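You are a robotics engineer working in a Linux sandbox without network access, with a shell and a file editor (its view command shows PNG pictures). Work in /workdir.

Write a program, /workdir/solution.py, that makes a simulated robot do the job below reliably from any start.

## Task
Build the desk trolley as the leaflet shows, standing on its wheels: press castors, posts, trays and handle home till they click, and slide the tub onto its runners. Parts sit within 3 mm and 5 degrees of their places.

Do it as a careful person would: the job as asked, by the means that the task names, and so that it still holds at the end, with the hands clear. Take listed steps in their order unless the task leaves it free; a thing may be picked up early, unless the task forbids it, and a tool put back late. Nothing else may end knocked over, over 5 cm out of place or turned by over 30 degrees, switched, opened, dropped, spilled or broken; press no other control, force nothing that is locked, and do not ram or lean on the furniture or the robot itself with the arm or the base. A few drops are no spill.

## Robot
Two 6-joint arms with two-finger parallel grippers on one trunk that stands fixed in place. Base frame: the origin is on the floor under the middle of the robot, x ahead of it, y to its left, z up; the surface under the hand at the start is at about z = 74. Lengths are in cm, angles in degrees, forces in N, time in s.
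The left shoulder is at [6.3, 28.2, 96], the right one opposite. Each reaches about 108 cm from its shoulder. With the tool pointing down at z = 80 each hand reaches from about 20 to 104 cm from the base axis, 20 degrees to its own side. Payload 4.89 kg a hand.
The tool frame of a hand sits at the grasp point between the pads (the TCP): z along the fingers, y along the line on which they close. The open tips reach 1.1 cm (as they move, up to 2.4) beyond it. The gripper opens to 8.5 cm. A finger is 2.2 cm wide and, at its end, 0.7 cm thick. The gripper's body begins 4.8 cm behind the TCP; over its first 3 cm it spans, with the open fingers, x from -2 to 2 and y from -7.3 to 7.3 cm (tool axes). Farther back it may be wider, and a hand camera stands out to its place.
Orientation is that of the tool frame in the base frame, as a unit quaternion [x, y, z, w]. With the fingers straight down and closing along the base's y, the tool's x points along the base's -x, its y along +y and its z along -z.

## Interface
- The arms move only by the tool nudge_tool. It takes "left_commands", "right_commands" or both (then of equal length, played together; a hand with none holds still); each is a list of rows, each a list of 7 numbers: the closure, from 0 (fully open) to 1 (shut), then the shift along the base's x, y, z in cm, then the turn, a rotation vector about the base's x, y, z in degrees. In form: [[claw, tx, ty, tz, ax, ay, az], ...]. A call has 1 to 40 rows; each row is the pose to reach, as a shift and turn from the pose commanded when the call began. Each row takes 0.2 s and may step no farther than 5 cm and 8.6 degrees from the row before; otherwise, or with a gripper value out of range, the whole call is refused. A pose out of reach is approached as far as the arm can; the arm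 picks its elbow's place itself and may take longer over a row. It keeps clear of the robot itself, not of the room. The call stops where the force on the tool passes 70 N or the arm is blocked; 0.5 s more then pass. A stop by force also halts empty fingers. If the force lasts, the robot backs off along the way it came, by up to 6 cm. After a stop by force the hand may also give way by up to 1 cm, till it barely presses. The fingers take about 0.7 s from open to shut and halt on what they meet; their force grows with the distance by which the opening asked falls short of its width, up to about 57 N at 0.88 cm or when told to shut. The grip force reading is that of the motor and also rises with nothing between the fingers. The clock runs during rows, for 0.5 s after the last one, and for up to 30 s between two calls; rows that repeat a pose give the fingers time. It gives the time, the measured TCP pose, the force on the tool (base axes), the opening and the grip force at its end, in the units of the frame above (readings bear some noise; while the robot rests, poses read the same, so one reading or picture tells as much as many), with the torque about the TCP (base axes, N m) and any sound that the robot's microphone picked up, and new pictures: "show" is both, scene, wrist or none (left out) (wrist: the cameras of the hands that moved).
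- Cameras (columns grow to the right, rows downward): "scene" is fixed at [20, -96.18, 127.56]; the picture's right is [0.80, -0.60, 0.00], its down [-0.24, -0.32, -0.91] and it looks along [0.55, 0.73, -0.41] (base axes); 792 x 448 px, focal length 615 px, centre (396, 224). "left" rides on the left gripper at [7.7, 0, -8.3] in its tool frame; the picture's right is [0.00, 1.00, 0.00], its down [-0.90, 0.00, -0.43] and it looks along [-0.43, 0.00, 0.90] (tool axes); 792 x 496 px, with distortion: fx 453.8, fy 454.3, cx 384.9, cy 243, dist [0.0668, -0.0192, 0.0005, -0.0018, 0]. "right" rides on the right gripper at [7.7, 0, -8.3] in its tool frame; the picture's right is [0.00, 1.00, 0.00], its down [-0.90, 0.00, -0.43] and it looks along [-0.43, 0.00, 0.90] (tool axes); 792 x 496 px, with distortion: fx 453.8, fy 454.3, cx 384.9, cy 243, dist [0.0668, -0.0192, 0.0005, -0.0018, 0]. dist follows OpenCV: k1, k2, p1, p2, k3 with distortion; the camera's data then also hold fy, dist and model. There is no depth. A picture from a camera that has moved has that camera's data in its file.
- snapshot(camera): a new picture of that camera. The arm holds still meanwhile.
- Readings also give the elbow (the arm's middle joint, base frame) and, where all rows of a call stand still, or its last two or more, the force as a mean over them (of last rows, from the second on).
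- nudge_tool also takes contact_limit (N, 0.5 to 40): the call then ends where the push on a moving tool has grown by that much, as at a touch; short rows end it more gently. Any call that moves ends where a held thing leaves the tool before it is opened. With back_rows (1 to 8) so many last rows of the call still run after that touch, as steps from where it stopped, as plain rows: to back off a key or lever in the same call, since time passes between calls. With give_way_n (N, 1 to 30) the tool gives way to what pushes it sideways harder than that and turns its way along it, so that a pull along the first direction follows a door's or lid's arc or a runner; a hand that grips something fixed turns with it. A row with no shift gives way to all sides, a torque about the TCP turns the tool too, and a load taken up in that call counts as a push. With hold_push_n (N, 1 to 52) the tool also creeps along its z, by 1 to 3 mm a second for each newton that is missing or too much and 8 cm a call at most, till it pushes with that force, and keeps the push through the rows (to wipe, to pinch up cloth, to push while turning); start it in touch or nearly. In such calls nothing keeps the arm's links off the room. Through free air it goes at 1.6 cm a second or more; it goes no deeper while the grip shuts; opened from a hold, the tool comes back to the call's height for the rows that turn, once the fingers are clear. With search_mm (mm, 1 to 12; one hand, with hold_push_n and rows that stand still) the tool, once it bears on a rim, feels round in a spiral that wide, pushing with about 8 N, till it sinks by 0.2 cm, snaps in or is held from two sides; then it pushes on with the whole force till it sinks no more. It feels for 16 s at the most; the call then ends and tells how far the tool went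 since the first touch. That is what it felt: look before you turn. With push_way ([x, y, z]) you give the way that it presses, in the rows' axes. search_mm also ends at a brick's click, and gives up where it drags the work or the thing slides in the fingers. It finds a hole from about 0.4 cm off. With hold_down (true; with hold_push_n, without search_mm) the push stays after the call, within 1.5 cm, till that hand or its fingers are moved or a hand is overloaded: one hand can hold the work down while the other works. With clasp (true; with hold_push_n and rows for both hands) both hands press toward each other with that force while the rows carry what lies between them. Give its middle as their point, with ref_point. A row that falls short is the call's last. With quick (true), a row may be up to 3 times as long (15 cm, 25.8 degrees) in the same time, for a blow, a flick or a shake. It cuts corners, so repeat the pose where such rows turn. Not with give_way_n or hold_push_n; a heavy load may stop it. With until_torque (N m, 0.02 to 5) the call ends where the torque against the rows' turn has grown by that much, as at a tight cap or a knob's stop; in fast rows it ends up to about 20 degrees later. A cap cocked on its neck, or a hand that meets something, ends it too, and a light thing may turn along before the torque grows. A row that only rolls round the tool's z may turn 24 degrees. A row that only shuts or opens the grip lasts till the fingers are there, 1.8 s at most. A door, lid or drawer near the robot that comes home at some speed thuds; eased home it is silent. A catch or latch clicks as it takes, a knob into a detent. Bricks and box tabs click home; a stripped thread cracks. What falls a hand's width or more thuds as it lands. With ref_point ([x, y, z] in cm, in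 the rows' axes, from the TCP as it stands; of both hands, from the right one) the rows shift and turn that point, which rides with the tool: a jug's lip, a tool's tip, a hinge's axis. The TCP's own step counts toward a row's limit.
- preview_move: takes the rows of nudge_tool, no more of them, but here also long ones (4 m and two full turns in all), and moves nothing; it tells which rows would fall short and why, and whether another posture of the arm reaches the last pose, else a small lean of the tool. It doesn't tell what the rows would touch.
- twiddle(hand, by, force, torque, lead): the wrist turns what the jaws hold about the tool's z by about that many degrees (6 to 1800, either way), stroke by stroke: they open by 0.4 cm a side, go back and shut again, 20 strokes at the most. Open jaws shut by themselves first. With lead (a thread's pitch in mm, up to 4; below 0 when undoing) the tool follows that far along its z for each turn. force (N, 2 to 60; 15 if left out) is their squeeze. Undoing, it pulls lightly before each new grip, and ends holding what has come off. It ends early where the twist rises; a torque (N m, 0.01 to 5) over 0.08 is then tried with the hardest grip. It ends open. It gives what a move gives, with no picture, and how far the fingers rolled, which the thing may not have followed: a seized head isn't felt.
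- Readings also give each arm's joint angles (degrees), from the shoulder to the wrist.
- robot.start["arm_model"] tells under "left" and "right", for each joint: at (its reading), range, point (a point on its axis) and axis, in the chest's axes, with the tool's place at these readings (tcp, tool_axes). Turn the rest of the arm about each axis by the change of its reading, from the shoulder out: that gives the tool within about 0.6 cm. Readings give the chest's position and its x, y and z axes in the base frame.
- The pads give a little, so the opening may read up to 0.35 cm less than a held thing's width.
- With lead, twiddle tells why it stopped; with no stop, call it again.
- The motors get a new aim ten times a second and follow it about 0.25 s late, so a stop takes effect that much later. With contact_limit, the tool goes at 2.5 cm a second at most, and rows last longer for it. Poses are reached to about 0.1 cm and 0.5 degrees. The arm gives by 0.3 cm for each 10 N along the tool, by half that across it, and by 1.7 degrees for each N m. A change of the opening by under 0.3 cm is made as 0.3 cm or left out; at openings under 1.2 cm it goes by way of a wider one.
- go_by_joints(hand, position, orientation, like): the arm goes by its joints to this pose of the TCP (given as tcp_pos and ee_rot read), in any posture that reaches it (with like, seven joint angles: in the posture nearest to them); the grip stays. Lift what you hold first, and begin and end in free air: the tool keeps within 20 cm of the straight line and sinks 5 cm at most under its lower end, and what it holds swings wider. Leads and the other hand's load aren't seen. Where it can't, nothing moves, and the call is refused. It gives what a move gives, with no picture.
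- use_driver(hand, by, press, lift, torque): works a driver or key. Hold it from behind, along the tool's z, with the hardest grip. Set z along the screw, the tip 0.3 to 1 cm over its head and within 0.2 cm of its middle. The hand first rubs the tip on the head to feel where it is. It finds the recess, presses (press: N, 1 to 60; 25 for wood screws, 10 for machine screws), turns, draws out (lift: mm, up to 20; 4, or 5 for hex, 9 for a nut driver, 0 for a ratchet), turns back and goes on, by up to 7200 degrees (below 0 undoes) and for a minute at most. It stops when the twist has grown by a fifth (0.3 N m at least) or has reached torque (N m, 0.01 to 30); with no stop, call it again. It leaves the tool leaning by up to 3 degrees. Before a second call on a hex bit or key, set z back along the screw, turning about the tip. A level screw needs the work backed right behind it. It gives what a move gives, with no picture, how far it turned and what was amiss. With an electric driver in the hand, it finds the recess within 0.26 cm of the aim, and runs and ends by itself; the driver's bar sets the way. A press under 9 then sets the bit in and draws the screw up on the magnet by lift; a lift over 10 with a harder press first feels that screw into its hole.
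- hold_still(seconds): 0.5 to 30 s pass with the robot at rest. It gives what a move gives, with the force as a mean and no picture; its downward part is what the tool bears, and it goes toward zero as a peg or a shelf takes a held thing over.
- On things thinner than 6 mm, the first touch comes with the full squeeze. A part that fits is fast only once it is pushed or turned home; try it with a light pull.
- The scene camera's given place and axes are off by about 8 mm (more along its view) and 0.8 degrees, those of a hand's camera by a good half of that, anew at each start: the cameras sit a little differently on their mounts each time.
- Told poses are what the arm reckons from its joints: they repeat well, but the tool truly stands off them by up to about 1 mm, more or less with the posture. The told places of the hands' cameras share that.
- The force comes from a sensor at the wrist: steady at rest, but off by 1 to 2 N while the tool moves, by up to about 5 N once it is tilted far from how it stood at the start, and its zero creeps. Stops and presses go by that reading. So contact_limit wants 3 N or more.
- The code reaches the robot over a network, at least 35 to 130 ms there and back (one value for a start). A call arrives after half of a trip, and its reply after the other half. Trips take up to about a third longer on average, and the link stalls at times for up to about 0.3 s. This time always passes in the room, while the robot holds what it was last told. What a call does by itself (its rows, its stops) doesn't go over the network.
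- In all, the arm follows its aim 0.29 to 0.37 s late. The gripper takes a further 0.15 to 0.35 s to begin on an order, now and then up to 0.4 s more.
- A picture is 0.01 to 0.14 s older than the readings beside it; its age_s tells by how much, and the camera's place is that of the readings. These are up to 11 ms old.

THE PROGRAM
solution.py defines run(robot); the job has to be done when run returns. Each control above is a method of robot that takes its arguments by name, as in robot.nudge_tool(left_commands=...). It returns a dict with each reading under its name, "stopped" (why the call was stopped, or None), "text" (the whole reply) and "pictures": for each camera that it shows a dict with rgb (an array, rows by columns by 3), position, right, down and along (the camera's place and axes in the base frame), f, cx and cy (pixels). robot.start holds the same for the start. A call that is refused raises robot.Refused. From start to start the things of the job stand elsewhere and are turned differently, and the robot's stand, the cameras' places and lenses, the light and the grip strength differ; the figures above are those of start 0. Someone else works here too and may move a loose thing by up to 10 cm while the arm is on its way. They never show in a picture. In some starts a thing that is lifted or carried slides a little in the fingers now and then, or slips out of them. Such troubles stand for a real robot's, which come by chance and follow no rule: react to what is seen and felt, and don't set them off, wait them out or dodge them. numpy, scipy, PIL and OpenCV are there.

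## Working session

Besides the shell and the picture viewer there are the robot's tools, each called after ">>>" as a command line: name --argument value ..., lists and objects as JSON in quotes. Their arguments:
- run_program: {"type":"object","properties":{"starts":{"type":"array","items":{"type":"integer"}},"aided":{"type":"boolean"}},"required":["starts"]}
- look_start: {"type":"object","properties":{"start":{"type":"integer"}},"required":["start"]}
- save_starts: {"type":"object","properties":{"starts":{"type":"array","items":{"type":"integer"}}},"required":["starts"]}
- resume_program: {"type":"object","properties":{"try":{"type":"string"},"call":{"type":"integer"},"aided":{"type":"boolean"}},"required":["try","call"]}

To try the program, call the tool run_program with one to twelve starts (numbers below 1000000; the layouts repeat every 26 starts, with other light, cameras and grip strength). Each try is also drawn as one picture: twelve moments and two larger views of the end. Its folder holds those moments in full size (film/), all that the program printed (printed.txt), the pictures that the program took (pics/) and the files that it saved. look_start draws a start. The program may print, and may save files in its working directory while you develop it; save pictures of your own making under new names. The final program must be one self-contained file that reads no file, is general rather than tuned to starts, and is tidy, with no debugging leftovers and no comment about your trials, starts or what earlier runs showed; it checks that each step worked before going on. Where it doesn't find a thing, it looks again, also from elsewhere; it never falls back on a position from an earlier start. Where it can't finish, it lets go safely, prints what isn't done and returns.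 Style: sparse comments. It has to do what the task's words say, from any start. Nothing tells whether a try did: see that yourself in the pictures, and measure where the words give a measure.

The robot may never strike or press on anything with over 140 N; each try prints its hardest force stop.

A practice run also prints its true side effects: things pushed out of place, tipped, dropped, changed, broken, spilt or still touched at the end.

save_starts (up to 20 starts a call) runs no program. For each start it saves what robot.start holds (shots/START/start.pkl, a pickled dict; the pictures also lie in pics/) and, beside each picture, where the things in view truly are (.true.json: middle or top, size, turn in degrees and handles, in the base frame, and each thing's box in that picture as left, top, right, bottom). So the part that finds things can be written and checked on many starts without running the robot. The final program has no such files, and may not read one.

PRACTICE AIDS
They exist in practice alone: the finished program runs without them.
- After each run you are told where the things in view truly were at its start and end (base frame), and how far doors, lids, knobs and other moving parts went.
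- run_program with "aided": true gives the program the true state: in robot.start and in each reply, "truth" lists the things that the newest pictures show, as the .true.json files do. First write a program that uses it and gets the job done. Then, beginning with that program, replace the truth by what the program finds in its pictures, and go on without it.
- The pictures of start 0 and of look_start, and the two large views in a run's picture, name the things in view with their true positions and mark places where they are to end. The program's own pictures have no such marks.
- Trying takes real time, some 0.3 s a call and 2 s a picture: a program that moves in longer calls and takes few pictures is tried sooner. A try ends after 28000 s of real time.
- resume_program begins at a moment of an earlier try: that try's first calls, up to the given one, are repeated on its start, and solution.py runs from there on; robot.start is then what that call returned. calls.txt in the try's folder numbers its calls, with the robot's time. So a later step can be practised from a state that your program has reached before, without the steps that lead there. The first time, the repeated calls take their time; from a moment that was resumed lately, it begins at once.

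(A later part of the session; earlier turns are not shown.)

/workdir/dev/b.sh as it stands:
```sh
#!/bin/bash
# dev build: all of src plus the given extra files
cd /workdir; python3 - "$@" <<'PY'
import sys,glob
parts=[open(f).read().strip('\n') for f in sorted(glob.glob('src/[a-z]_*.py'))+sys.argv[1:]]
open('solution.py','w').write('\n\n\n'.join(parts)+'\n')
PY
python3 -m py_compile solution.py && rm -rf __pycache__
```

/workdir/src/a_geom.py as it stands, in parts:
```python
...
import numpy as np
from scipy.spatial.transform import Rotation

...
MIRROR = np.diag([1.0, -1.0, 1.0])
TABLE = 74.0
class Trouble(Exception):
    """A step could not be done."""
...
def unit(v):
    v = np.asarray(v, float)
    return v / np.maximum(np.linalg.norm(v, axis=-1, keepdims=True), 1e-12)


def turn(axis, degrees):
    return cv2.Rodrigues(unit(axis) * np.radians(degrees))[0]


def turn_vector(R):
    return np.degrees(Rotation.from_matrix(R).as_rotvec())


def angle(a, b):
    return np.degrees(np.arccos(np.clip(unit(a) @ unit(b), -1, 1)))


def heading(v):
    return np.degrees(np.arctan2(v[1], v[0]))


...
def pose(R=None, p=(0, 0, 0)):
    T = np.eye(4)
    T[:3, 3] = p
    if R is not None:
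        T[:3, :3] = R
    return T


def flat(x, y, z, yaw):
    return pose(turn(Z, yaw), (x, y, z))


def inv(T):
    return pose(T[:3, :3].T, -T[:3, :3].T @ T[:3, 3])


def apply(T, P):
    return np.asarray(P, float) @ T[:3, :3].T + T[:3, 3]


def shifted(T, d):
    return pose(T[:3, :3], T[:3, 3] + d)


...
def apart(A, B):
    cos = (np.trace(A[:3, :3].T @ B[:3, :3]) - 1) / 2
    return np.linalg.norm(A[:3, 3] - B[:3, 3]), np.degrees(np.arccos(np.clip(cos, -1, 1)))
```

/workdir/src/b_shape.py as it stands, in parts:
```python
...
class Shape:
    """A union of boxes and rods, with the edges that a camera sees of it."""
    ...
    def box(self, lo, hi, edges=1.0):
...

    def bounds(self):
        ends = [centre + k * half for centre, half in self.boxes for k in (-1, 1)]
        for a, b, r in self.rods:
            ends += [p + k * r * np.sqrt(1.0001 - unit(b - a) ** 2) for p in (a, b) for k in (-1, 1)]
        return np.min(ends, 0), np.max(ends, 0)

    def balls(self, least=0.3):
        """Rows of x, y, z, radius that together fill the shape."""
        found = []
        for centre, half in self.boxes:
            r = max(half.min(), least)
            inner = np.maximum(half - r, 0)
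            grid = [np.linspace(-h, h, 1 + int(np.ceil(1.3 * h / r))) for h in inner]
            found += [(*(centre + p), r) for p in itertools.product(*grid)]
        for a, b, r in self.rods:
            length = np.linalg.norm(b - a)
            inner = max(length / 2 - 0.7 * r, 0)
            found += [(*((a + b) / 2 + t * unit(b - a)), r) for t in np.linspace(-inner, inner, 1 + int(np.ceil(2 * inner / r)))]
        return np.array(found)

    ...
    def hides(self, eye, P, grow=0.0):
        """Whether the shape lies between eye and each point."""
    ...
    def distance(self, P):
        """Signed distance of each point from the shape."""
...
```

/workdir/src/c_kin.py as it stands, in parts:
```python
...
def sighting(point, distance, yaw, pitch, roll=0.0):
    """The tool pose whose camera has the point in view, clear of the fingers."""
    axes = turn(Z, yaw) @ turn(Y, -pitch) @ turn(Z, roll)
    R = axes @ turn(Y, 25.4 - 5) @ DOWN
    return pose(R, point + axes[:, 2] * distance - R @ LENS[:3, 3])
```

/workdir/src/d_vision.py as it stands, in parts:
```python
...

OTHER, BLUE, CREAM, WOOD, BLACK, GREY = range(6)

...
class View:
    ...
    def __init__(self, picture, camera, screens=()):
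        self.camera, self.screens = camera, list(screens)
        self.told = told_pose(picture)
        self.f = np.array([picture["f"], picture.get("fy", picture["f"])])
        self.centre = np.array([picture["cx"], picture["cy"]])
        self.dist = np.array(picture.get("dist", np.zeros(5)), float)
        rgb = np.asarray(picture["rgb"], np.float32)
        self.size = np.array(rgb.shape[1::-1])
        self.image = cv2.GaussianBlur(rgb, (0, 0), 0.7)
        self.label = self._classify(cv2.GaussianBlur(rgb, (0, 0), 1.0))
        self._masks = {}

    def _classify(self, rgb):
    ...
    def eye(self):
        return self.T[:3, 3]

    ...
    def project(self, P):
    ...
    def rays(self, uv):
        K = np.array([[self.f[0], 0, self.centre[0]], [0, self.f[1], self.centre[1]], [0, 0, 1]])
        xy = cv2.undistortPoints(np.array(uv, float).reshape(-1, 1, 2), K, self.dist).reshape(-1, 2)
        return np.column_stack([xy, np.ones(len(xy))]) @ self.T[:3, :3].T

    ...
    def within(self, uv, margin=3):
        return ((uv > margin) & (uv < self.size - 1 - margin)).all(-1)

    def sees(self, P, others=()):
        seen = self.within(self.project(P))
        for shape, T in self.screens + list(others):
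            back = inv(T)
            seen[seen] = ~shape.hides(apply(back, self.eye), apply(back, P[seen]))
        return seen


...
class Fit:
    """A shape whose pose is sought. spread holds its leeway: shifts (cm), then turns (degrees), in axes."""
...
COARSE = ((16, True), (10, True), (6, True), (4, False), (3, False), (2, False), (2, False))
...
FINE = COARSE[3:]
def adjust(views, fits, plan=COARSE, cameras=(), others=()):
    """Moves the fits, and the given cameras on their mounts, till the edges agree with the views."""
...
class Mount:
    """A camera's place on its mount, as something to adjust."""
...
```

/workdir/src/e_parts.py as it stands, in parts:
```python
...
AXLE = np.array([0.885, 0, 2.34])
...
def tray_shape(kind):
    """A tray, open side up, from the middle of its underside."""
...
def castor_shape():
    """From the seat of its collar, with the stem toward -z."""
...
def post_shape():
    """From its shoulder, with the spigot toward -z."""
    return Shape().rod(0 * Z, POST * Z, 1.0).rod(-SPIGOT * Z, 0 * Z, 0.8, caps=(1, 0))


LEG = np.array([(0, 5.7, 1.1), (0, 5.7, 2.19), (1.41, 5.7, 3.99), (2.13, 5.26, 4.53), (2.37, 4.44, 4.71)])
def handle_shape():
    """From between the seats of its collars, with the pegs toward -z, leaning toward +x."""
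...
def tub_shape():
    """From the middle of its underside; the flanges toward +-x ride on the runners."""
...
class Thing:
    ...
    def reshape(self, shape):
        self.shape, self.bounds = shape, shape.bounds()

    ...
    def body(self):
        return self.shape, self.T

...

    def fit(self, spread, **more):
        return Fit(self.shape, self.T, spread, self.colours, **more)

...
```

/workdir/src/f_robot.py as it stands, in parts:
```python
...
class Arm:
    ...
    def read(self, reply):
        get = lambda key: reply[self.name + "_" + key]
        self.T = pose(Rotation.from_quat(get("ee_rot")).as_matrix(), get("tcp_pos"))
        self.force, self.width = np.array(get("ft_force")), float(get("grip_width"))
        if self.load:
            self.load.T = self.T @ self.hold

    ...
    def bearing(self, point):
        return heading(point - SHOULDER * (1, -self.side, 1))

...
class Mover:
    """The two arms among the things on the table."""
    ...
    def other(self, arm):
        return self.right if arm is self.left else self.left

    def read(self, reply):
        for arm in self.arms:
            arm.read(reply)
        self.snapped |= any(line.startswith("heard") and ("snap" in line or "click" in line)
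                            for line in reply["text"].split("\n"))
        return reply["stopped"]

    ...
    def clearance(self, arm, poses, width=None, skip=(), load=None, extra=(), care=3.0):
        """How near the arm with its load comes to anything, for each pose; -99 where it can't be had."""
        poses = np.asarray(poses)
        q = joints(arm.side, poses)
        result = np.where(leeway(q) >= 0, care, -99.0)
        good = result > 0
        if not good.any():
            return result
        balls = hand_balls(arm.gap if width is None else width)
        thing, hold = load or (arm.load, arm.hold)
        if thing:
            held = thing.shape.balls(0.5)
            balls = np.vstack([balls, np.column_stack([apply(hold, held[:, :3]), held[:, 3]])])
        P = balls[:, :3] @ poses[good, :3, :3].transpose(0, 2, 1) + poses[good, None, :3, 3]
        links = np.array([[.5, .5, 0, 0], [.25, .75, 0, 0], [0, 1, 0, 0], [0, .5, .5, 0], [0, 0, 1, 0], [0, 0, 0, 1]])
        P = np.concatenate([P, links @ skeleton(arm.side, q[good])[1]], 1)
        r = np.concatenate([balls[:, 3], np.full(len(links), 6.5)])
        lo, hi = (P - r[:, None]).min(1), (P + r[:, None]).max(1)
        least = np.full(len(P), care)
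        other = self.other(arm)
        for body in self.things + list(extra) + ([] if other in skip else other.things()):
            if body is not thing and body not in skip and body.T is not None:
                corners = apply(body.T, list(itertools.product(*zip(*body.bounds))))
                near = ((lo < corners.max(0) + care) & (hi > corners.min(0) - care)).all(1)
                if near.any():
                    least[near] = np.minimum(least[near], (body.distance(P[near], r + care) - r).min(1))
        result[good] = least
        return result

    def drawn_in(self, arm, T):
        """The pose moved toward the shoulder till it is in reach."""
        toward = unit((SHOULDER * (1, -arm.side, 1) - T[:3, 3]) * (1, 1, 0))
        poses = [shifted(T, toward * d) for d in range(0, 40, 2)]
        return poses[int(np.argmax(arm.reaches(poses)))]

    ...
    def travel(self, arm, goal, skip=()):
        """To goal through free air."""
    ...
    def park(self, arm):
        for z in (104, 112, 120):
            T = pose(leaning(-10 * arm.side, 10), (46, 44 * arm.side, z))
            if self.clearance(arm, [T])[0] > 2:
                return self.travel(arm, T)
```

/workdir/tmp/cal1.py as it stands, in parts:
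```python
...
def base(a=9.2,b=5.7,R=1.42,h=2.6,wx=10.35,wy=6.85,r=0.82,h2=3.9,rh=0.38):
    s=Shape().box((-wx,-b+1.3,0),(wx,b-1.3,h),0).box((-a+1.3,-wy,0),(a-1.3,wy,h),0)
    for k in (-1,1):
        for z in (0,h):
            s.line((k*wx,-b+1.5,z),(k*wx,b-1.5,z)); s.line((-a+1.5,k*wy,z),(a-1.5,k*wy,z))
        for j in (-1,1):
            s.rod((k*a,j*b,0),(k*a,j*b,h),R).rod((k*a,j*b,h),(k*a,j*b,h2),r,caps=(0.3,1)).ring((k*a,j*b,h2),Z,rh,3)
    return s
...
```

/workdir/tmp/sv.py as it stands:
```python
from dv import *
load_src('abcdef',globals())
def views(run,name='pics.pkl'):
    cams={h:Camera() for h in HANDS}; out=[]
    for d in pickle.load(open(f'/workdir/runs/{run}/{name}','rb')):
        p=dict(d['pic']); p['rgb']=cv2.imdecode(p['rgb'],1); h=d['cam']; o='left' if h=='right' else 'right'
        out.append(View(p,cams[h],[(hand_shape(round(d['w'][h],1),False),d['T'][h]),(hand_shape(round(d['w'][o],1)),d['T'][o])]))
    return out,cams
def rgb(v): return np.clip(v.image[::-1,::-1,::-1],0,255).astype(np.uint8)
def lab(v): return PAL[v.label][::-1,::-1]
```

View /workdir/tmp/a.png

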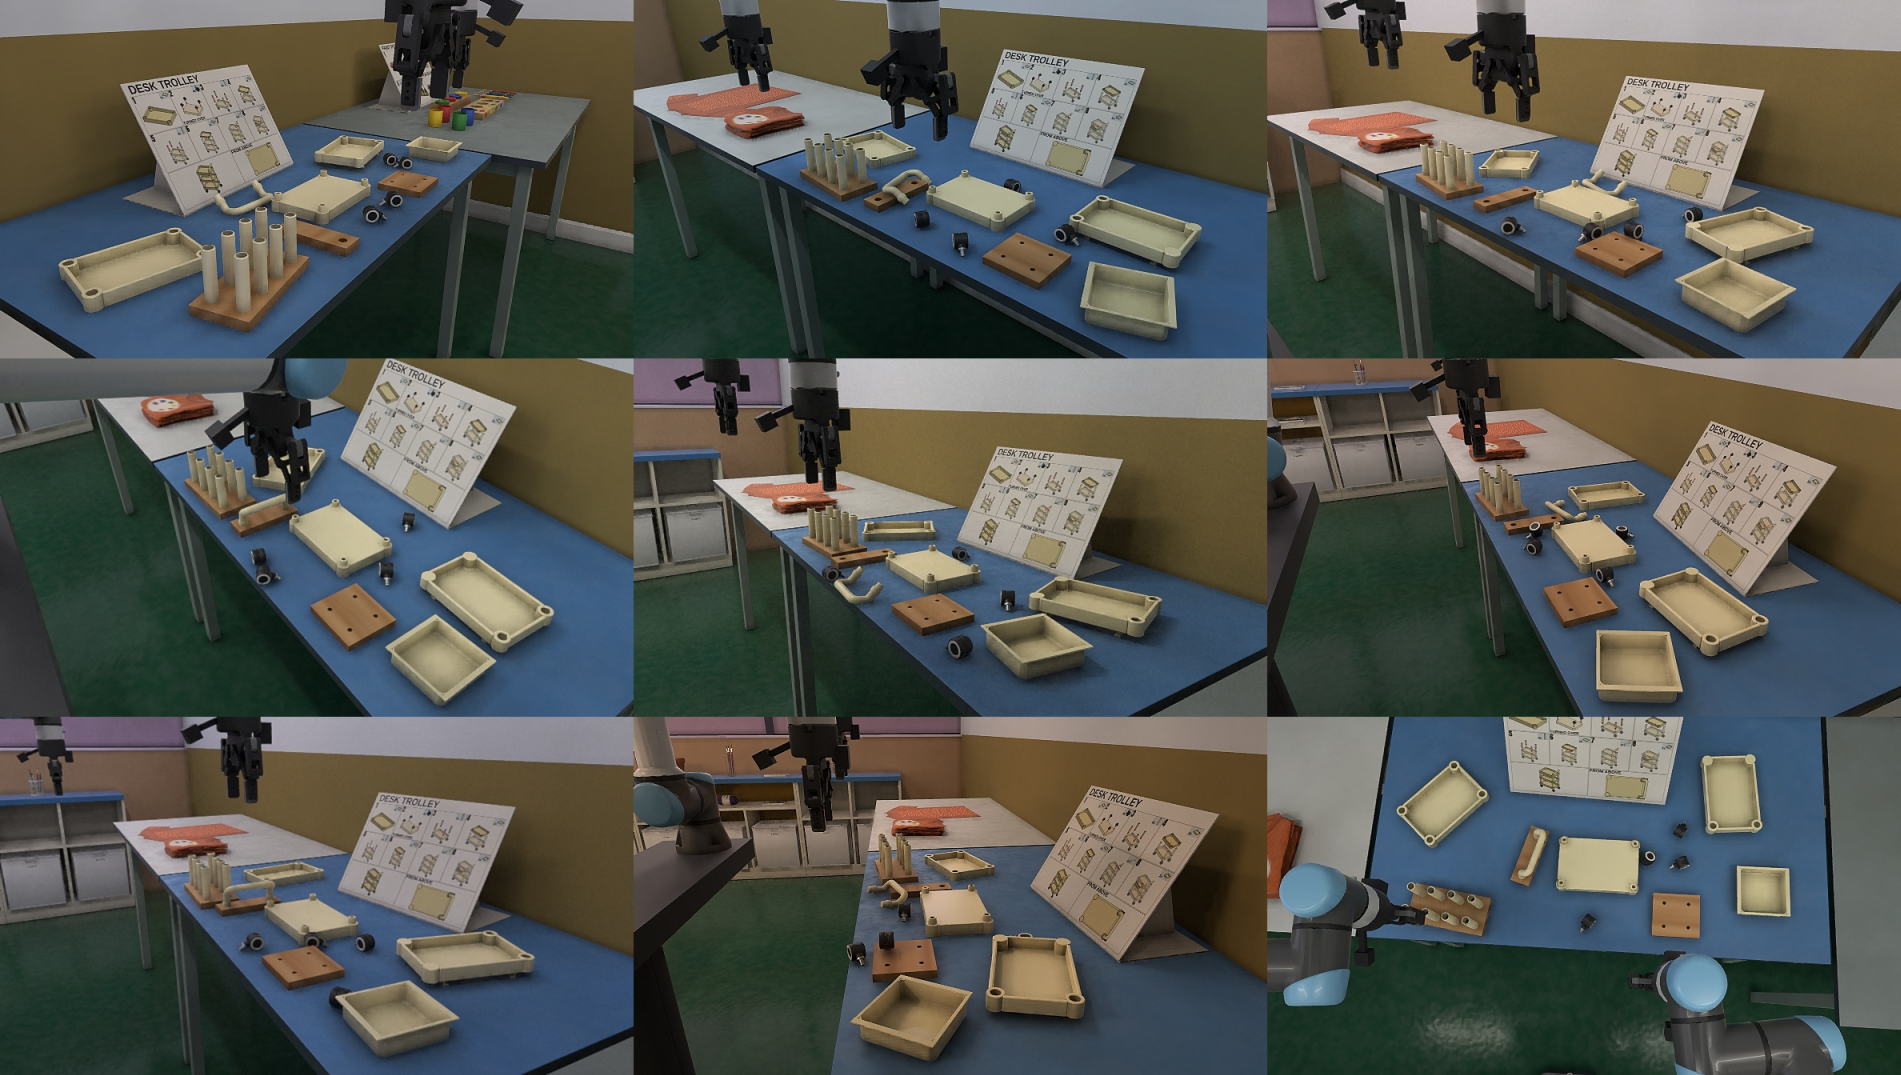

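```bash
cd /workdir && python3 - <<'EOF'
s=open('src/b_shape.py').read()
a=s.index('    def bounds(self):'); b=s.index('    def balls(')
s=s[:a]+'''    def bounds(self, R=np.eye(3)):
        ends = [R @ centre + k * np.abs(R) @ half for centre, half in self.boxes for k in (-1, 1)]
        for a, b, r in self.rods:
            ends += [R @ p + k * r * np.sqrt(1.0001 - (R @ unit(b - a)) ** 2) for p in (a, b) for k in (-1, 1)]
        return np.min(ends, 0), np.max(ends, 0)

'''+s[b:]
open('src/b_shape.py','w').write(s)
s=open('src/d_vision.py').read()
s=s.replace('OTHER, BLUE, CREAM, WOOD, BLACK, GREY = range(6)','OTHER, BLUE, CREAM, WOOD, BLACK, GREY, HIDDEN = range(7)')
s=s.replace('''        self._masks = {}
''','''        self._masks, self._shown = {}, (None, None)
''')
s=s.replace('''    def sees(self, P, others=()):''','''    def shown(self, known=()):
        """The labels, with the hands and the known things blanked out."""
        if self._shown[0] is not self.camera.error:
            w, h = self.size // 8
            ends = self.eye + 70 * self.rays(np.mgrid[:h, :w][::-1].reshape(2, -1).T * 8 + 3.5)
            hidden = np.zeros(len(ends), bool)
            for shape, T in self.screens:
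                hidden |= shape.hides(apply(inv(T), self.eye), apply(inv(T), ends), 0.3)
            hidden = cv2.resize(hidden.reshape(h, w).astype(np.uint8), tuple(map(int, self.size)), interpolation=cv2.INTER_NEAREST)
            self._shown = self.camera.error, np.where(hidden, HIDDEN, self.label).astype(np.uint8)
        label = self._shown[1].copy()
        for thing in known:
            corners = thing.corners(0.2)
            if apply(inv(self.T), corners)[:, 2].min() > 2:
                cv2.fillConvexPoly(label, cv2.convexHull(np.int32(self.project(corners).clip(-3000, 3000))), HIDDEN)
        return label

    def sees(self, P, others=()):''')
open('src/d_vision.py','w').write(s)
s=open('src/e_parts.py').read()
s=s.replace('''    def fit(self, spread''','''    def corners(self, grow=0.0):
        return apply(self.T, list(itertools.product(*zip(self.bounds[0] - grow, self.bounds[1] + grow))))

    def fit(self, spread''')
open('src/e_parts.py','w').write(s)
s=open('src/f_robot.py').read()
s=s.replace("apply(body.T, list(itertools.product(*zip(*body.bounds))))","body.corners()")
open('src/f_robot.py','w').write(s)
EOF
cat > src/g_find.py <<'EOF'
# ---------------------------------------------------------------- finding things

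CELL = 0.4
PLAN = np.moveaxis(np.mgrid[44:128:CELL, -88:66:CELL], 0, -1)


def share(views, P, colours, ignore=(), known=()):
    """For each point: in how many views it has one of the colours, and in how many it can be judged."""
    flat_points = P.reshape(-1, 3)
    hits, seen = np.zeros((2, len(flat_points)), np.float32)
    for view in views:
        uv = view.project(flat_points)
        inside = np.nonzero(view.within(uv))[0]
        u, v = np.rint(uv[inside]).astype(int).T
        label = view.shown(known)[v, u]
        hits[inside] += np.isin(np.arange(HIDDEN + 1), colours)[label]
        seen[inside] += ~np.isin(np.arange(HIDDEN + 1), (HIDDEN, *ignore))[label]
    return hits.reshape(P.shape[:-1]), seen.reshape(P.shape[:-1])


def level(height):
    return np.dstack([PLAN, np.full(PLAN.shape[:2], TABLE + height)])


def solidity(views, P, colours, ignore=(), known=()):
    hits, seen = share(views, P, colours, ignore, known)
    return (hits / (seen + 0.3)) ** 2


def disc(radius):
    n = int(radius / CELL)
    kernel = (np.hypot(*np.mgrid[-n:n + 1, -n:n + 1]) * CELL <= radius).astype(np.float32)
    return kernel / kernel.sum()


def peaks(values, least, spacing, most):
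    values, found = values.copy(), []
    while len(found) < most and values.max() > least:
        found.append(PLAN[np.unravel_index(values.argmax(), values.shape)])
        values[np.linalg.norm(PLAN - found[-1], axis=2) < spacing] = 0
    return found


def find_rectangles(views, size, height, colours, most, known=(), ignore=(BLACK,)):
    """Poses on the table at which a rectangle of that colour stands out from what is around it."""
    hits, seen = share(views, level(height), colours, ignore, known)
    grey = share(views, level(height), (GREY,), known=known)[0]
    inside, around = (2 * hits - seen) / (seen + 0.1), (seen - 2 * (hits + grey)) / (seen + 0.1)
    n = int((np.hypot(*size) / 2 + 2.5) / CELL)
    grid = np.moveaxis(np.mgrid[-n:n + 1, -n:n + 1], 0, -1) * CELL
    yaws, scores = np.arange(0, 180, 5), []
    for yaw in yaws:
        out = (np.abs(grid @ turn(Z, yaw)[:2, :2]) - np.array(size) / 2).max(2)
        kernels = [k.astype(np.float32) / k.sum() for k in ((out < 0) & (out > -3.5), (out > 0.3) & (out < 2))]
        scores.append(cv2.filter2D(inside, -1, kernels[0]) + cv2.filter2D(around, -1, kernels[1]))
    best, way = np.max(scores, 0), np.argmax(scores, 0)
    return [flat(*xy, TABLE, yaws[way[tuple(np.rint((xy - PLAN[0, 0]) / CELL).astype(int))]])
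            for xy in peaks(best, 0.75, min(size), most)]


def resting(shape, T, height=0.0):
    return pose(T[:3, :3], (*T[:2, 3], TABLE + height - shape.bounds(T[:3, :3])[0][2]))


def best_views(views, thing, most, others=()):
    """The views that show most of the thing, and largest."""
    P = apply(thing.T, thing.shape.balls(0.8)[:, :3])
    worth = [view.sees(P, others).mean() ** 2 / np.linalg.norm(view.eye - thing.middle) for view in views]
    return [views[k] for k in np.argsort(worth)[::-1][:most] if worth[k] > 0.1 * max(worth)]


def best_fit(views, thing, poses, spread, others=(), most=3):
    """Fits the thing from each of the poses, and gives the fit that agrees best with the views."""
    thing = Thing(thing.name, thing.shape, poses[0], thing.colours)
    views = best_views(views, thing, most, others)
    pivot = (thing.bounds[0] + thing.bounds[1]) / 2
    fits = [Fit(thing.shape, T, spread, thing.colours, pivot=pivot) for T in poses]
    return max((adjust(views, [fit], COARSE, others=others) for fit in fits if views), key=lambda fit: fit.score,
               default=fits[0])


def search(views, thing, points, xy, radius, rotations, heights, most, ignore=(), known=()):
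    """Resting poses near xy that put the thing's points where the views have its colour."""
    size, middle = 0.3, points.mean(0)
    half = radius + np.linalg.norm(points - middle, axis=1).max() + 2 * size
    corner = np.array([xy[0] - half, xy[1] - half, TABLE])
    voxels = corner + size * np.moveaxis(np.mgrid[:2 * half / size + 1, :2 * half / size + 1, :36], 0, -1)
    solid = gaussian_filter(solidity(views, voxels, thing.colours, ignore, known), 0.8)
    steps = np.arange(-int(radius / size), int(radius / size) + 1, 1 + (radius > 2)) * size
    shifts = np.array(list(itertools.product(steps, steps, heights)))
    found = []
    for R in rotations:
        T = resting(thing.shape, pose(R, (*xy, 0) - R @ middle))
        cells = np.rint((apply(T, points) + shifts[:, None] - corner) / size).astype(int)
        scores = solid[tuple(np.moveaxis(cells.clip(0, np.array(solid.shape) - 1), -1, 0))].mean(1)
        found.append((scores.max(), shifted(T, shifts[scores.argmax()])))
    chosen = []
    for _, T in sorted(found, key=lambda pair: -pair[0]):
        if len(chosen) < most and all(apart(T, other)[1] > 28 for other in chosen):
            chosen.append(T)
    return chosen


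LYING = [0.6, 0.6, 0.02, 0.05, 0.05, 4]
LOOSE = [0.6, 0.6, 0.4, 8, 8, 8]
UPSIDE_DOWN = pose(turn(X, 180))


def find_table(views):
    """The table top as far as it is blue, and the leaflet that stands on it."""
    blue = solidity(views, level(0), (BLUE,), (BLACK,)) > 0.4
    blue = cv2.morphologyEx(blue.astype(np.uint8), cv2.MORPH_OPEN, np.ones((5, 5), np.uint8)) > 0
    if blue.sum() * CELL ** 2 < 1000:
        raise Trouble("the table is not in view")
    edge = np.median(PLAN[blue.argmax(0), 0, 0][blue.any(0)]) - CELL / 2
    right, left = np.percentile(PLAN[blue][:, 1], (0.3, 99.7))
    table = Thing("table", Shape().box((edge, right, TABLE - 8), (130, left, TABLE), 0), np.eye(4))
    grey = (solidity(views, level(0), (GREY,), (BLACK,)) > 0.4) & (table.distance(level(-4).reshape(-1, 3)) < -3.5).reshape(blue.shape)
    grey = cv2.morphologyEx(grey.astype(np.uint8), cv2.MORPH_OPEN, np.ones((3, 3), np.uint8))
    _, parts, stats, _ = cv2.connectedComponentsWithStats(grey)
    if len(stats) < 2 or stats[1:, 4].max() * CELL ** 2 < 150:
        return [table]
    board = parts == 1 + stats[1:, 4].argmax()
    x, y = PLAN[board.argmax(0), 0, 0][board.any(0)], PLAN[0, board.any(0), 1]
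    foot = x < np.percentile(x, 20) + 4
    for limit in (1.5, 0.8, 0.8):
        line = np.polyfit(y[foot], x[foot], 1)
        foot = np.abs(x - np.polyval(line, y)) < max(limit, np.percentile(np.abs(x - np.polyval(line, y)), 30))
    ends = y[foot].min(), y[foot].max()
    T = flat(np.polyval(line, np.mean(ends)), np.mean(ends), TABLE, -np.degrees(np.arctan(line[0]))) @ pose(turn(Y, 28))
    wide = max(np.ptp(ends), 43) / 2 + 0.5
    return [table, Thing("leaflet", Shape().box((-0.2, -wide, -1), (14, wide, 33), 0), T)]


def tray_poses(tray, T):
    ends = [T, T @ flat(0, 0, 0, 180)][:1 + (tray.name == "top")]
    return [resting(tray.shape, T @ side) for T in ends for side in (np.eye(4), UPSIDE_DOWN)]


def find_trays(views, trays, known=(), most_views=3):
    """Gives each tray the outline that it fits best."""
    spots = find_rectangles(views, (20.9, 13.9), 2.2, (CREAM,), len(trays) + 1, known)
    others = [thing.body for thing in known]
    fits = [[best_fit(views, tray, tray_poses(tray, T), LYING, others, most_views) for T in spots] for tray in trays]
    for choice in sorted(itertools.permutations(range(len(spots)), len(trays)),
                         key=lambda choice: -sum(row[k].score for row, k in zip(fits, choice)))[:1]:
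        return [row[k] for row, k in zip(fits, choice)]
    return []


def find_tub(views, tub, known):
    fits = [best_fit(views, tub, [resting(tub.shape, T @ flat(0, 0, 0, yaw) @ side) for yaw in (0, 90)
                                  for side in (np.eye(4), UPSIDE_DOWN)], LYING, [thing.body for thing in known])
            for T in find_rectangles(views, (12.6, 12.6), 3.5, (CREAM,), 2, known)]
    return max(fits, key=lambda fit: fit.score, default=None)


BLOCKS = ((20.0, 10.4, 1.8), (11.0, 10.0, 1.6), (15.4, 4.4, 1.8))


def find_blocks(views, known):
    """The wooden holders that the small parts came in."""
    blocks = []
    for x, y, z in BLOCKS:
        shape = Shape().box((-x / 2, -y / 2, 0), (x / 2, y / 2, z))
        for T in find_rectangles(views, (x, y), z, (WOOD,), 1, blocks, ignore=(BLACK, CREAM)):
            block = Thing("holder", shape, T, (WOOD,))
            block.T = best_fit(views, block, [T, T @ flat(0, 0, 0, 90)][:1 + (x < 1.3 * y)], LYING,
                               [thing.body for thing in known], 5).T
            blocks.append(block)
    return blocks


def find_standing_posts(views, known):
    solid = np.minimum.reduce([solidity(views, level(z), (CREAM,), (BLACK,), known) for z in (3, 5, 7, 9.5)])
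    solid = solid * (1.2 - solidity(views, level(12), (CREAM,)))
    shape, posts = post_shape(), []
    for xy in peaks(cv2.filter2D(solid, -1, disc(0.9)), 0.3, 2.2, 14):
        posts.append(Thing("post", shape, flat(*xy, TABLE + BLOCKS[0][2], 0)))
    for post in posts:
        fit = best_fit(views, post, [post.T], [0.4, 0.4, 0.02, 0.05, 0.05, 0.01], [thing.body for thing in known], 4)
        post.T, post.score = fit.T, fit.score
    found = []
    for post in sorted(posts, key=lambda post: -post.score):
        if post.score > 0.3 and all(apart(post.T, other.T)[0] > 2.5 for other in found):
            found.append(post)
    return found


def spun(axes, step):
    return [turn(Z, yaw) @ R for yaw in range(0, 360, step) for R in axes]


HANDLE_POINTS = np.vstack([leg for half in (np.array([(0, 5.7, -0.7), (0, 5.7, 0.2), *LEG, (2.37, 2.8, 4.71), (2.37, 0.9, 4.71)]),)
                           for leg in (half, half @ MIRROR)])
HANDLE_TURNS = spun([turn(X, roll) @ turn(Y, tilt) for tilt in range(-135, 91, 15) for roll in (-14, 0, 14)], 10)
CASTOR_POINTS = np.array([AXLE + side * Y + turn(Y, a) @ (1.2 * X) for side in (-1.1, 1.1) for a in range(0, 360, 45)]
                         + [z * Z for z in (-0.9, -0.6, -0.3, 0, 0.3, 0.7)] * 2)
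CASTOR_TURNS = spun([turn(Y, 52.3)] + [turn(X, tilt) for tilt in (-90, -66, 66, 90)], 15)


def find_slender(views, thing, points, rotations, known):
    """The handle, or a post that lies about."""
    solid = np.maximum.reduce([solidity(views, level(z), (CREAM,), (BLACK,), known) for z in (0.9, 2, 3.5, 6.3)])
    fits = []
    for xy in peaks(cv2.filter2D((solid > 0.5) * solid, -1, disc(6)), 0.03, 8, 3):
        poses = search(views, thing, points, xy, 3.6, rotations, (0, 0.6, 1.5, 2.6), 5, (BLACK,), known)
        fits.append(best_fit(views, thing, poses, LOOSE, [other.body for other in known], 4))
        if fits[-1].score > 0.55:
            break
    return max(fits, key=lambda fit: fit.score, default=None)


def dark_spots(views, table, most):
    solid = np.maximum.reduce([cv2.filter2D(solidity(views, level(z), (BLACK, GREY), (CREAM,)) *
                                            (share(views, level(z), (BLACK,))[0] > 0), -1, disc(1.3)) for z in (1.6, 3.3, 4.3)])
    inside = (table.distance(level(-4).reshape(-1, 3)) < -0.5).reshape(solid.shape)
    return peaks(solid * inside, 0.3, 2.6, most)


def fit_castor(views, xy, others):
    castor = Thing("castor", castor_shape(), colours=(BLACK, GREY))
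    poses = search(views, castor, CASTOR_POINTS, xy, 1.3, CASTOR_TURNS, (0, 0.8, 1.6, 2.6), 6, (CREAM,))
    return best_fit(views, castor, poses, LOOSE, others)
EOF
sed -i 's/^from scipy.spatial.transform import Rotation/from scipy.ndimage import gaussian_filter\nfrom scipy.spatial.transform import Rotation/' src/a_geom.py
sed -i 's/return Shape().rod(0 \* Z, POST \* Z, 1.0).rod(-SPIGOT \* Z, 0 \* Z, 0.8, caps=(1, 0))/return Shape().rod(0 * Z, POST * Z, 1.0, caps=(1, 2)).rod(-SPIGOT * Z, 0 * Z, 0.8, caps=(1, 0)).ring(POST * Z, Z, 0.8, 2)/' src/e_parts.py
cd tmp && sed -i "s/load_src('abcdef'/load_src('abcdefg'/" sv.py && cat >> sv.py <<'EOF'
import time
def P4(T): return '(%.2f %.2f %.2f y%.1f t%.1f)'%(*T[:3,3],heading(T[:3,0]),angle(T[:3,2],Z))
EOF
cat > t3.py <<'EOF'
from sv import *
for run in ('031_start1','031_start2'):
    vs,c=views(run); t=time.time()
    fx=find_table(vs); print([(f.name,f.bounds,P4(f.T)) for f in fx],time.time()-t)
    trays=[Thing(k,tray_shape(k)) for k in ('base','shelf','top')]
    print([(P4(f.T),round(f.score,2)) for f in find_trays(vs,trays,most_views=1)],time.time()-t)
EOF
python3 t3.py
```

```text
[('table', (array([ 64.6, -72. ,  66. ]), array([130. ,  47.6,  74. ])), '(0.00 0.00 0.00 y0.0 t0.0)'), ('leaflet', (array([ -0.2, -22. ,  -1. ]), array([14., 22., 33.])), '(107.55 -8.80 74.00 y3.2 t28.0)')] 0.41946887969970703
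[('(86.66 -12.13 76.61 y90.3 t180.0)', np.float64(0.61)), ('(95.01 31.25 74.02 y75.0 t0.0)', np.float64(0.55)), ('(97.90 -44.77 75.10 y-80.4 t0.0)', np.float64(0.66))] 3.8605284690856934
[('table', (array([ 65., -82.,  66.]), array([130. ,  39.2,  74. ])), '(0.00 0.00 0.00 y0.0 t0.0)'), ('leaflet', (array([ -0.2, -22. ,  -1. ]), array([14., 22., 33.])), '(114.01 -9.00 74.00 y-1.5 t28.0)')] 0.34985947608947754
[('(87.17 -21.44 76.60 y90.0 t180.0)', np.float64(0.9)), ('(92.65 22.13 74.03 y78.7 t0.0)', np.float64(0.91)), ('(95.80 -52.99 75.11 y89.9 t0.0)', np.float64(0.92))] 3.8433165550231934
```

```bash
cd /workdir && cat > src/h_look.py <<'EOF'
# ---------------------------------------------------------------- taking stock

class Looker(Mover):
    """Keeps track of where the parts are."""

    def __init__(self, robot):
        super().__init__(robot)
        self.base, self.shelf, self.top = self.trays = [Thing(kind, tray_shape(kind)) for kind in ("base", "shelf", "top")]
        self.tub, self.handle = Thing("tub", tub_shape()), Thing("handle", handle_shape())
        self.posts, self.castors, self.fixed = [], [], []
        self.table = None

    def sweep(self, height=0.0):
        """Pictures of the whole table from above."""
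        views = []
        for arm, ys in ((self.right, (-8, -32, -56)), (self.left, (-6, 14, 34))):
            self.park(self.other(arm))
            for x, y, pitch in [(70, y, 4) for y in ys] + [(97, y, 24) for y in ys[::-1]]:
                point = np.array([x, y, TABLE])
                T = self.drawn_in(arm, sighting(point, 44 + height, 0.5 * arm.bearing(point), pitch))
                if self.clearance(arm, [T])[0] > 1.5:
                    self.travel(arm, T)
                    views.append(self.look(arm))
        return views

    def circle(self, arm, point):
        """Pictures of one spot from many sides, with the hand rolled both ways."""
        views = []
        for distance, yaw, pitch, roll in ((30, 0, 15, 0), (29, 0, 20, 85), (27, 40, 42, 0), (23, 0, 40, 0),
                                           (27, -40, 42, 0), (29, 0, 20, -85), (25, 0, 0, 0)):
            poses = [sighting(point, distance + back, arm.bearing(point) + yaw, pitch + more, roll)
                     for back in (0, 4, 8) for more in (0, 8, 16, 24)]
            free = self.clearance(arm, poses) > 1.5
            if free.any():
                self.travel(arm, poses[int(free.argmax())])
                views.append(self.look(arm))
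        return views

    def calibrate(self):
        """Finds how the hand cameras sit on their mounts, from pictures of the trays."""
        room = Thing("room", Shape().box((45, -95, 60), (130, 70, 86), 0).box((96, -50, 60), (130, 35, 102), 0), np.eye(4))
        self.things = [room]
        for height in (0, 5, -4):
            wide = self.sweep(height)
            found = find_trays(wide, self.trays, most_views=1)
            if found:
                break
        else:
            raise Trouble("the three trays are not in view")
        for tray, fit in zip(self.trays, found):
            tray.T = fit.T
        room.reshape(Shape().box((45, -95, 60), (130, 70, 85), 0))
        self.things = [room] + find_table(wide)[1:]
        close = []
        for arm in (self.left, self.right):
            self.park(self.other(arm))
            close += self.circle(arm, self.base.middle)
        self.align_cameras(wide, close)
        return wide + close

    def align_cameras(self, wide, close):
        mounts = [Mount(arm.camera) for arm in self.arms]
        fits = [tray.fit([1, 1, 0.02, 0.05, 0.05, 3]) for tray in self.trays]
        for fit, tray in zip(fits, self.trays):
            fit.views = wide + close if tray is self.base else best_views(wide, tray, 4)
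        adjust(wide + close, fits, ((30, True), (22, True)) + COARSE + FINE[2:], mounts)
        for fit, tray in zip(fits, self.trays):
            tray.T = fit.T
        if fits[0].score < 0.5:
            raise Trouble("the cameras don't agree on the base")
EOF
cat > dev/rec.py <<'EOF'
import pickle
PICS=[]
_look=Mover.look
def look(self,arm):
    class Spy:
        def __init__(s,r): s.r=r
        def snapshot(s,camera):
            r=s.r.snapshot(camera=camera); p=dict(r['pictures'][camera]); p['rgb']=cv2.imencode('.png',p['rgb'])[1]
            PICS.append(dict(pic=p,cam=camera,T={a.name:a.T for a in self.arms},w={a.name:a.width for a in self.arms},err=arm.camera.error)); return r
    r=self.robot; self.robot=Spy(r)
    try: return _look(self,arm)
    finally: self.robot=r
Mover.look=look
EOF
cat > dev/s2.py <<'EOF'
def run(robot):
    m=Looker(robot)
    try: vs=m.calibrate(); print(len(vs),[(a.camera.error[:3,3].round(2).tolist(),turn_vector(a.camera.error[:3,:3]).round(2).tolist()) for a in m.arms],m.base.T[:2,3].round(2))
    finally: pickle.dump(PICS,open('pics.pkl','wb'))
EOF
dev/b.sh dev/rec.py dev/s2.py
```

```text
(no output)
```

>>> run_program --starts '[0,2,3]'

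```text
start 0: the program ran to its end; ended at 83 s after 56 calls; force stops 0; side effects: none; picture: runs/032_start0/film.png
truly, at the start (base frame, cm): desk trolley base middle [81.5, -11.5, 75.3], turned -90.0 degrees; small hanging tub middle [68.2, -46.8, 75.8], turned -91.0 degrees; small castor middle [65.5, -22.8, 74.7], turned -5.0 degrees; small castor middle [68.9, -17.8, 74.7], turned -5.0 degrees; small castor middle [84.4, -33.4, 74.7], turned 143.0 degrees; small castor middle [63.6, -16.3, 74.7], turned -46.0 degrees; short post middle [64.3, 33.3, 79.5], turned -92.0 degrees; short post middle [64.1, 28.3, 79.5], turned -92.0 degrees; short post middle [63.9, 23.3, 79.5], turned -92.0 degrees; short post middle [63.7, 18.3, 79.5], turned -92.0 degrees; desk trolley shelf middle [92.6, 27.0, 75.3], turned -26.0 degrees; desk trolley top middle [93.9, -50.8, 75.8], turned 162.0 degrees; small push handle middle [74.6, 7.1, 78.3], turned -94.0 degrees; short post middle [69.7, 33.1, 79.5], turned -92.0 degrees; short post middle [69.5, 28.1, 79.5], turned -92.0 degrees; short post middle [69.3, 23.1, 79.5], turned -92.0 degrees
truly, at the end (base frame, cm): desk trolley base middle [81.5, -11.5, 75.3], turned -90.0 degrees; small hanging tub middle [68.2, -46.8, 75.8], turned -91.0 degrees; small castor middle [65.5, -22.8, 74.7], turned -5.0 degrees; small castor middle [68.9, -17.8, 74.7], turned -5.0 degrees; small castor middle [84.4, -33.4, 74.7], turned 143.0 degrees; small castor middle [63.6, -16.3, 74.7], turned -46.0 degrees; short post middle [64.3, 33.3, 79.5], turned -92.0 degrees; short post middle [64.1, 28.3, 79.5], turned -92.0 degrees; short post middle [63.9, 23.3, 79.5], turned -92.0 degrees; short post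 middle [63.7, 18.3, 79.5], turned -92.0 degrees; desk trolley shelf middle [92.6, 27.0, 75.3], turned -26.0 degrees; desk trolley top middle [93.9, -50.8, 75.8], turned 162.0 degrees; small push handle middle [74.6, 7.1, 78.3], turned -94.0 degrees; short post middle [69.7, 33.1, 79.5], turned -92.0 degrees; short post middle [69.5, 28.1, 79.5], turned -92.0 degrees; short post middle [69.3, 23.1, 79.5], turned -92.0 degrees
26 [([0.15, 0.52, 0.62], [-0.32, 0.38, 0.11]), ([0.46, 0.45, -0.95], [-0.26, 0.37, -0.15])] [ 81.39 -11.51]

start 2: the program ran to its end; ended at 83 s after 54 calls; force stops 0; side effects: none; picture: runs/032_start2/film.png
truly, at the start (base frame, cm): desk trolley base middle [86.5, -21.5, 75.3], turned -90.0 degrees; small hanging tub middle [73.9, -60.9, 75.8], turned 111.0 degrees; small castor middle [85.5, -45.8, 74.7], turned 86.0 degrees; small castor middle [72.9, -15.9, 74.7], turned -122.0 degrees; small castor middle [68.6, -31.7, 74.7], turned 49.0 degrees; short post middle [70.9, 20.6, 79.5], turned -95.0 degrees; short post middle [70.4, 15.6, 79.5], turned -95.0 degrees; short post middle [70.0, 10.7, 79.5], turned -95.0 degrees; short post middle [69.5, 5.7, 79.5], turned -95.0 degrees; desk trolley shelf middle [93.0, 21.5, 75.3], turned -101.0 degrees; desk trolley top middle [95.1, -52.9, 75.8], turned 90.0 degrees; small push handle middle [79.9, -4.2, 76.0], turned 110.0 degrees; short post middle [76.2, 20.1, 79.5], turned -95.0 degrees; short post middle [75.8, 15.2, 79.5], turned -95.0 degrees; short post middle [75.4, 10.2, 79.5], turned -95.0 degrees; short post middle [74.9, 5.2, 79.5], turned -95.0 degrees
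truly, at the end (base frame, cm): desk trolley base middle [86.5, -21.5, 75.3], turned -90.0 degrees; small hanging tub middle [73.9, -60.9, 75.8], turned 111.0 degrees; small castor middle [85.5, -45.8, 74.7], turned 86.0 degrees; small castor middle [72.9, -15.9, 74.7], turned -122.0 degrees; small castor middle [68.6, -31.7, 74.7], turned 49.0 degrees; small castor middle [99.3, -23.5, 74.7], turned 173.0 degrees; short post middle [70.9, 20.6, 79.5], turned -95.0 degrees; short post middle [70.4, 15.6, 79.5], turned -95.0 degrees; short post middle [70.0, 10.7, 79.5], turned -95.0 degrees; short post middle [69.5, 5.7, 79.5], turned -95.0 degrees; desk trolley shelf middle [93.0, 21.5, 75.3], turned -101.0 degrees; desk trolley top middle [95.1, -52.9, 75.8], turned 90.0 degrees; small push handle middle [79.9, -4.2, 76.0], turned 110.0 degrees; short post middle [76.2, 20.1, 79.5], turned -95.0 degrees; short post middle [75.8, 15.2, 79.5], turned -95.0 degrees; short post middle [75.4, 10.2, 79.5], turned -95.0 degrees
25 [([-0.06, 0.3, 0.37], [0.04, -0.61, -0.18]), ([-0.07, -0.46, -0.33], [0.15, 0.14, 0.13])] [ 86.51 -21.49]

start 3: the program ran to its end; ended at 91 s after 56 calls; force stops 0; side effects: none; picture: runs/032_start3/film.png
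truly, at the start (base frame, cm): desk trolley base middle [81.5, -6.5, 75.3], turned -90.0 degrees; small hanging tub middle [69.8, -50.0, 75.8], turned 84.0 degrees; small castor middle [63.5, -6.1, 74.7], turned 136.0 degrees; small castor middle [69.2, -17.7, 74.7], turned -13.0 degrees; small castor middle [94.4, -25.0, 74.7], turned -105.0 degrees; short post middle [66.6, 38.8, 79.5], turned -96.0 degrees; short post middle [66.1, 33.8, 79.5], turned -96.0 degrees; short post middle [65.5, 28.9, 79.5], turned -96.0 degrees; short post middle [64.9, 23.9, 79.5], turned -96.0 degrees; desk trolley shelf middle [91.0, 33.7, 75.3], turned -139.0 degrees; desk trolley top middle [92.1, -41.1, 75.8], turned -17.0 degrees; small push handle middle [95.2, 1.0, 75.7], turned 163.0 degrees; short post middle [72.0, 38.2, 79.5], turned -96.0 degrees; short post middle [71.4, 33.2, 79.5], turned -96.0 degrees; short post middle [70.9, 28.3, 79.5], turned -96.0 degrees; short post middle [70.3, 23.3, 79.5], turned -96.0 degrees
truly, at the end (base frame, cm): desk trolley base middle [81.5, -6.5, 75.3], turned -90.0 degrees; small hanging tub middle [69.8, -50.0, 75.8], turned 84.0 degrees; small castor middle [63.5, -6.1, 74.7], turned 136.0 degrees; small castor middle [78.0, -25.3, 74.8], turned 178.0 degrees; small castor middle [69.2, -17.7, 74.7], turned -13.0 degrees; small castor middle [94.4, -25.0, 74.7], turned -105.0 degrees; short post middle [66.6, 38.8, 79.5], turned -96.0 degrees; short post middle [66.1, 33.8, 79.5], turned -96.0 degrees; short post middle [65.5, 28.9, 79.5], turned -96.0 degrees; short post middle [64.9, 23.9, 79.5], turned -96.0 degrees; desk trolley shelf middle [91.0, 33.7, 75.3], turned -139.0 degrees; desk trolley top middle [92.1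, -41.1, 75.8], turned -17.0 degrees; small push handle middle [95.2, 1.0, 75.7], turned 163.0 degrees; short post middle [72.0, 38.2, 79.5], turned -96.0 degrees; short post middle [71.4, 33.2, 79.5], turned -96.0 degrees; short post middle [70.9, 28.3, 79.5], turned -96.0 degrees
26 [([0.54, -0.3, 0.17], [-0.13, 0.3, 0.03]), ([0.24, 0.01, 0.44], [-0.65, -0.06, 0.27])] [81.53 -6.37]
```

```bash
cd /workdir; python3 -c "
import pickle,cv2,numpy as np
for h,e in pickle.load(open('tmp/cal0.pkl','rb')).items(): print(h,e[:3,3].round(2),np.degrees(cv2.Rodrigues(e[:3,:3])[0].T).round(2))"
```

```text
right [ 0.48  0.43 -0.95] [[-0.32  0.4  -0.17]]
left [0.27 0.48 0.81] [[-0.41  0.15 -0.12]]
```

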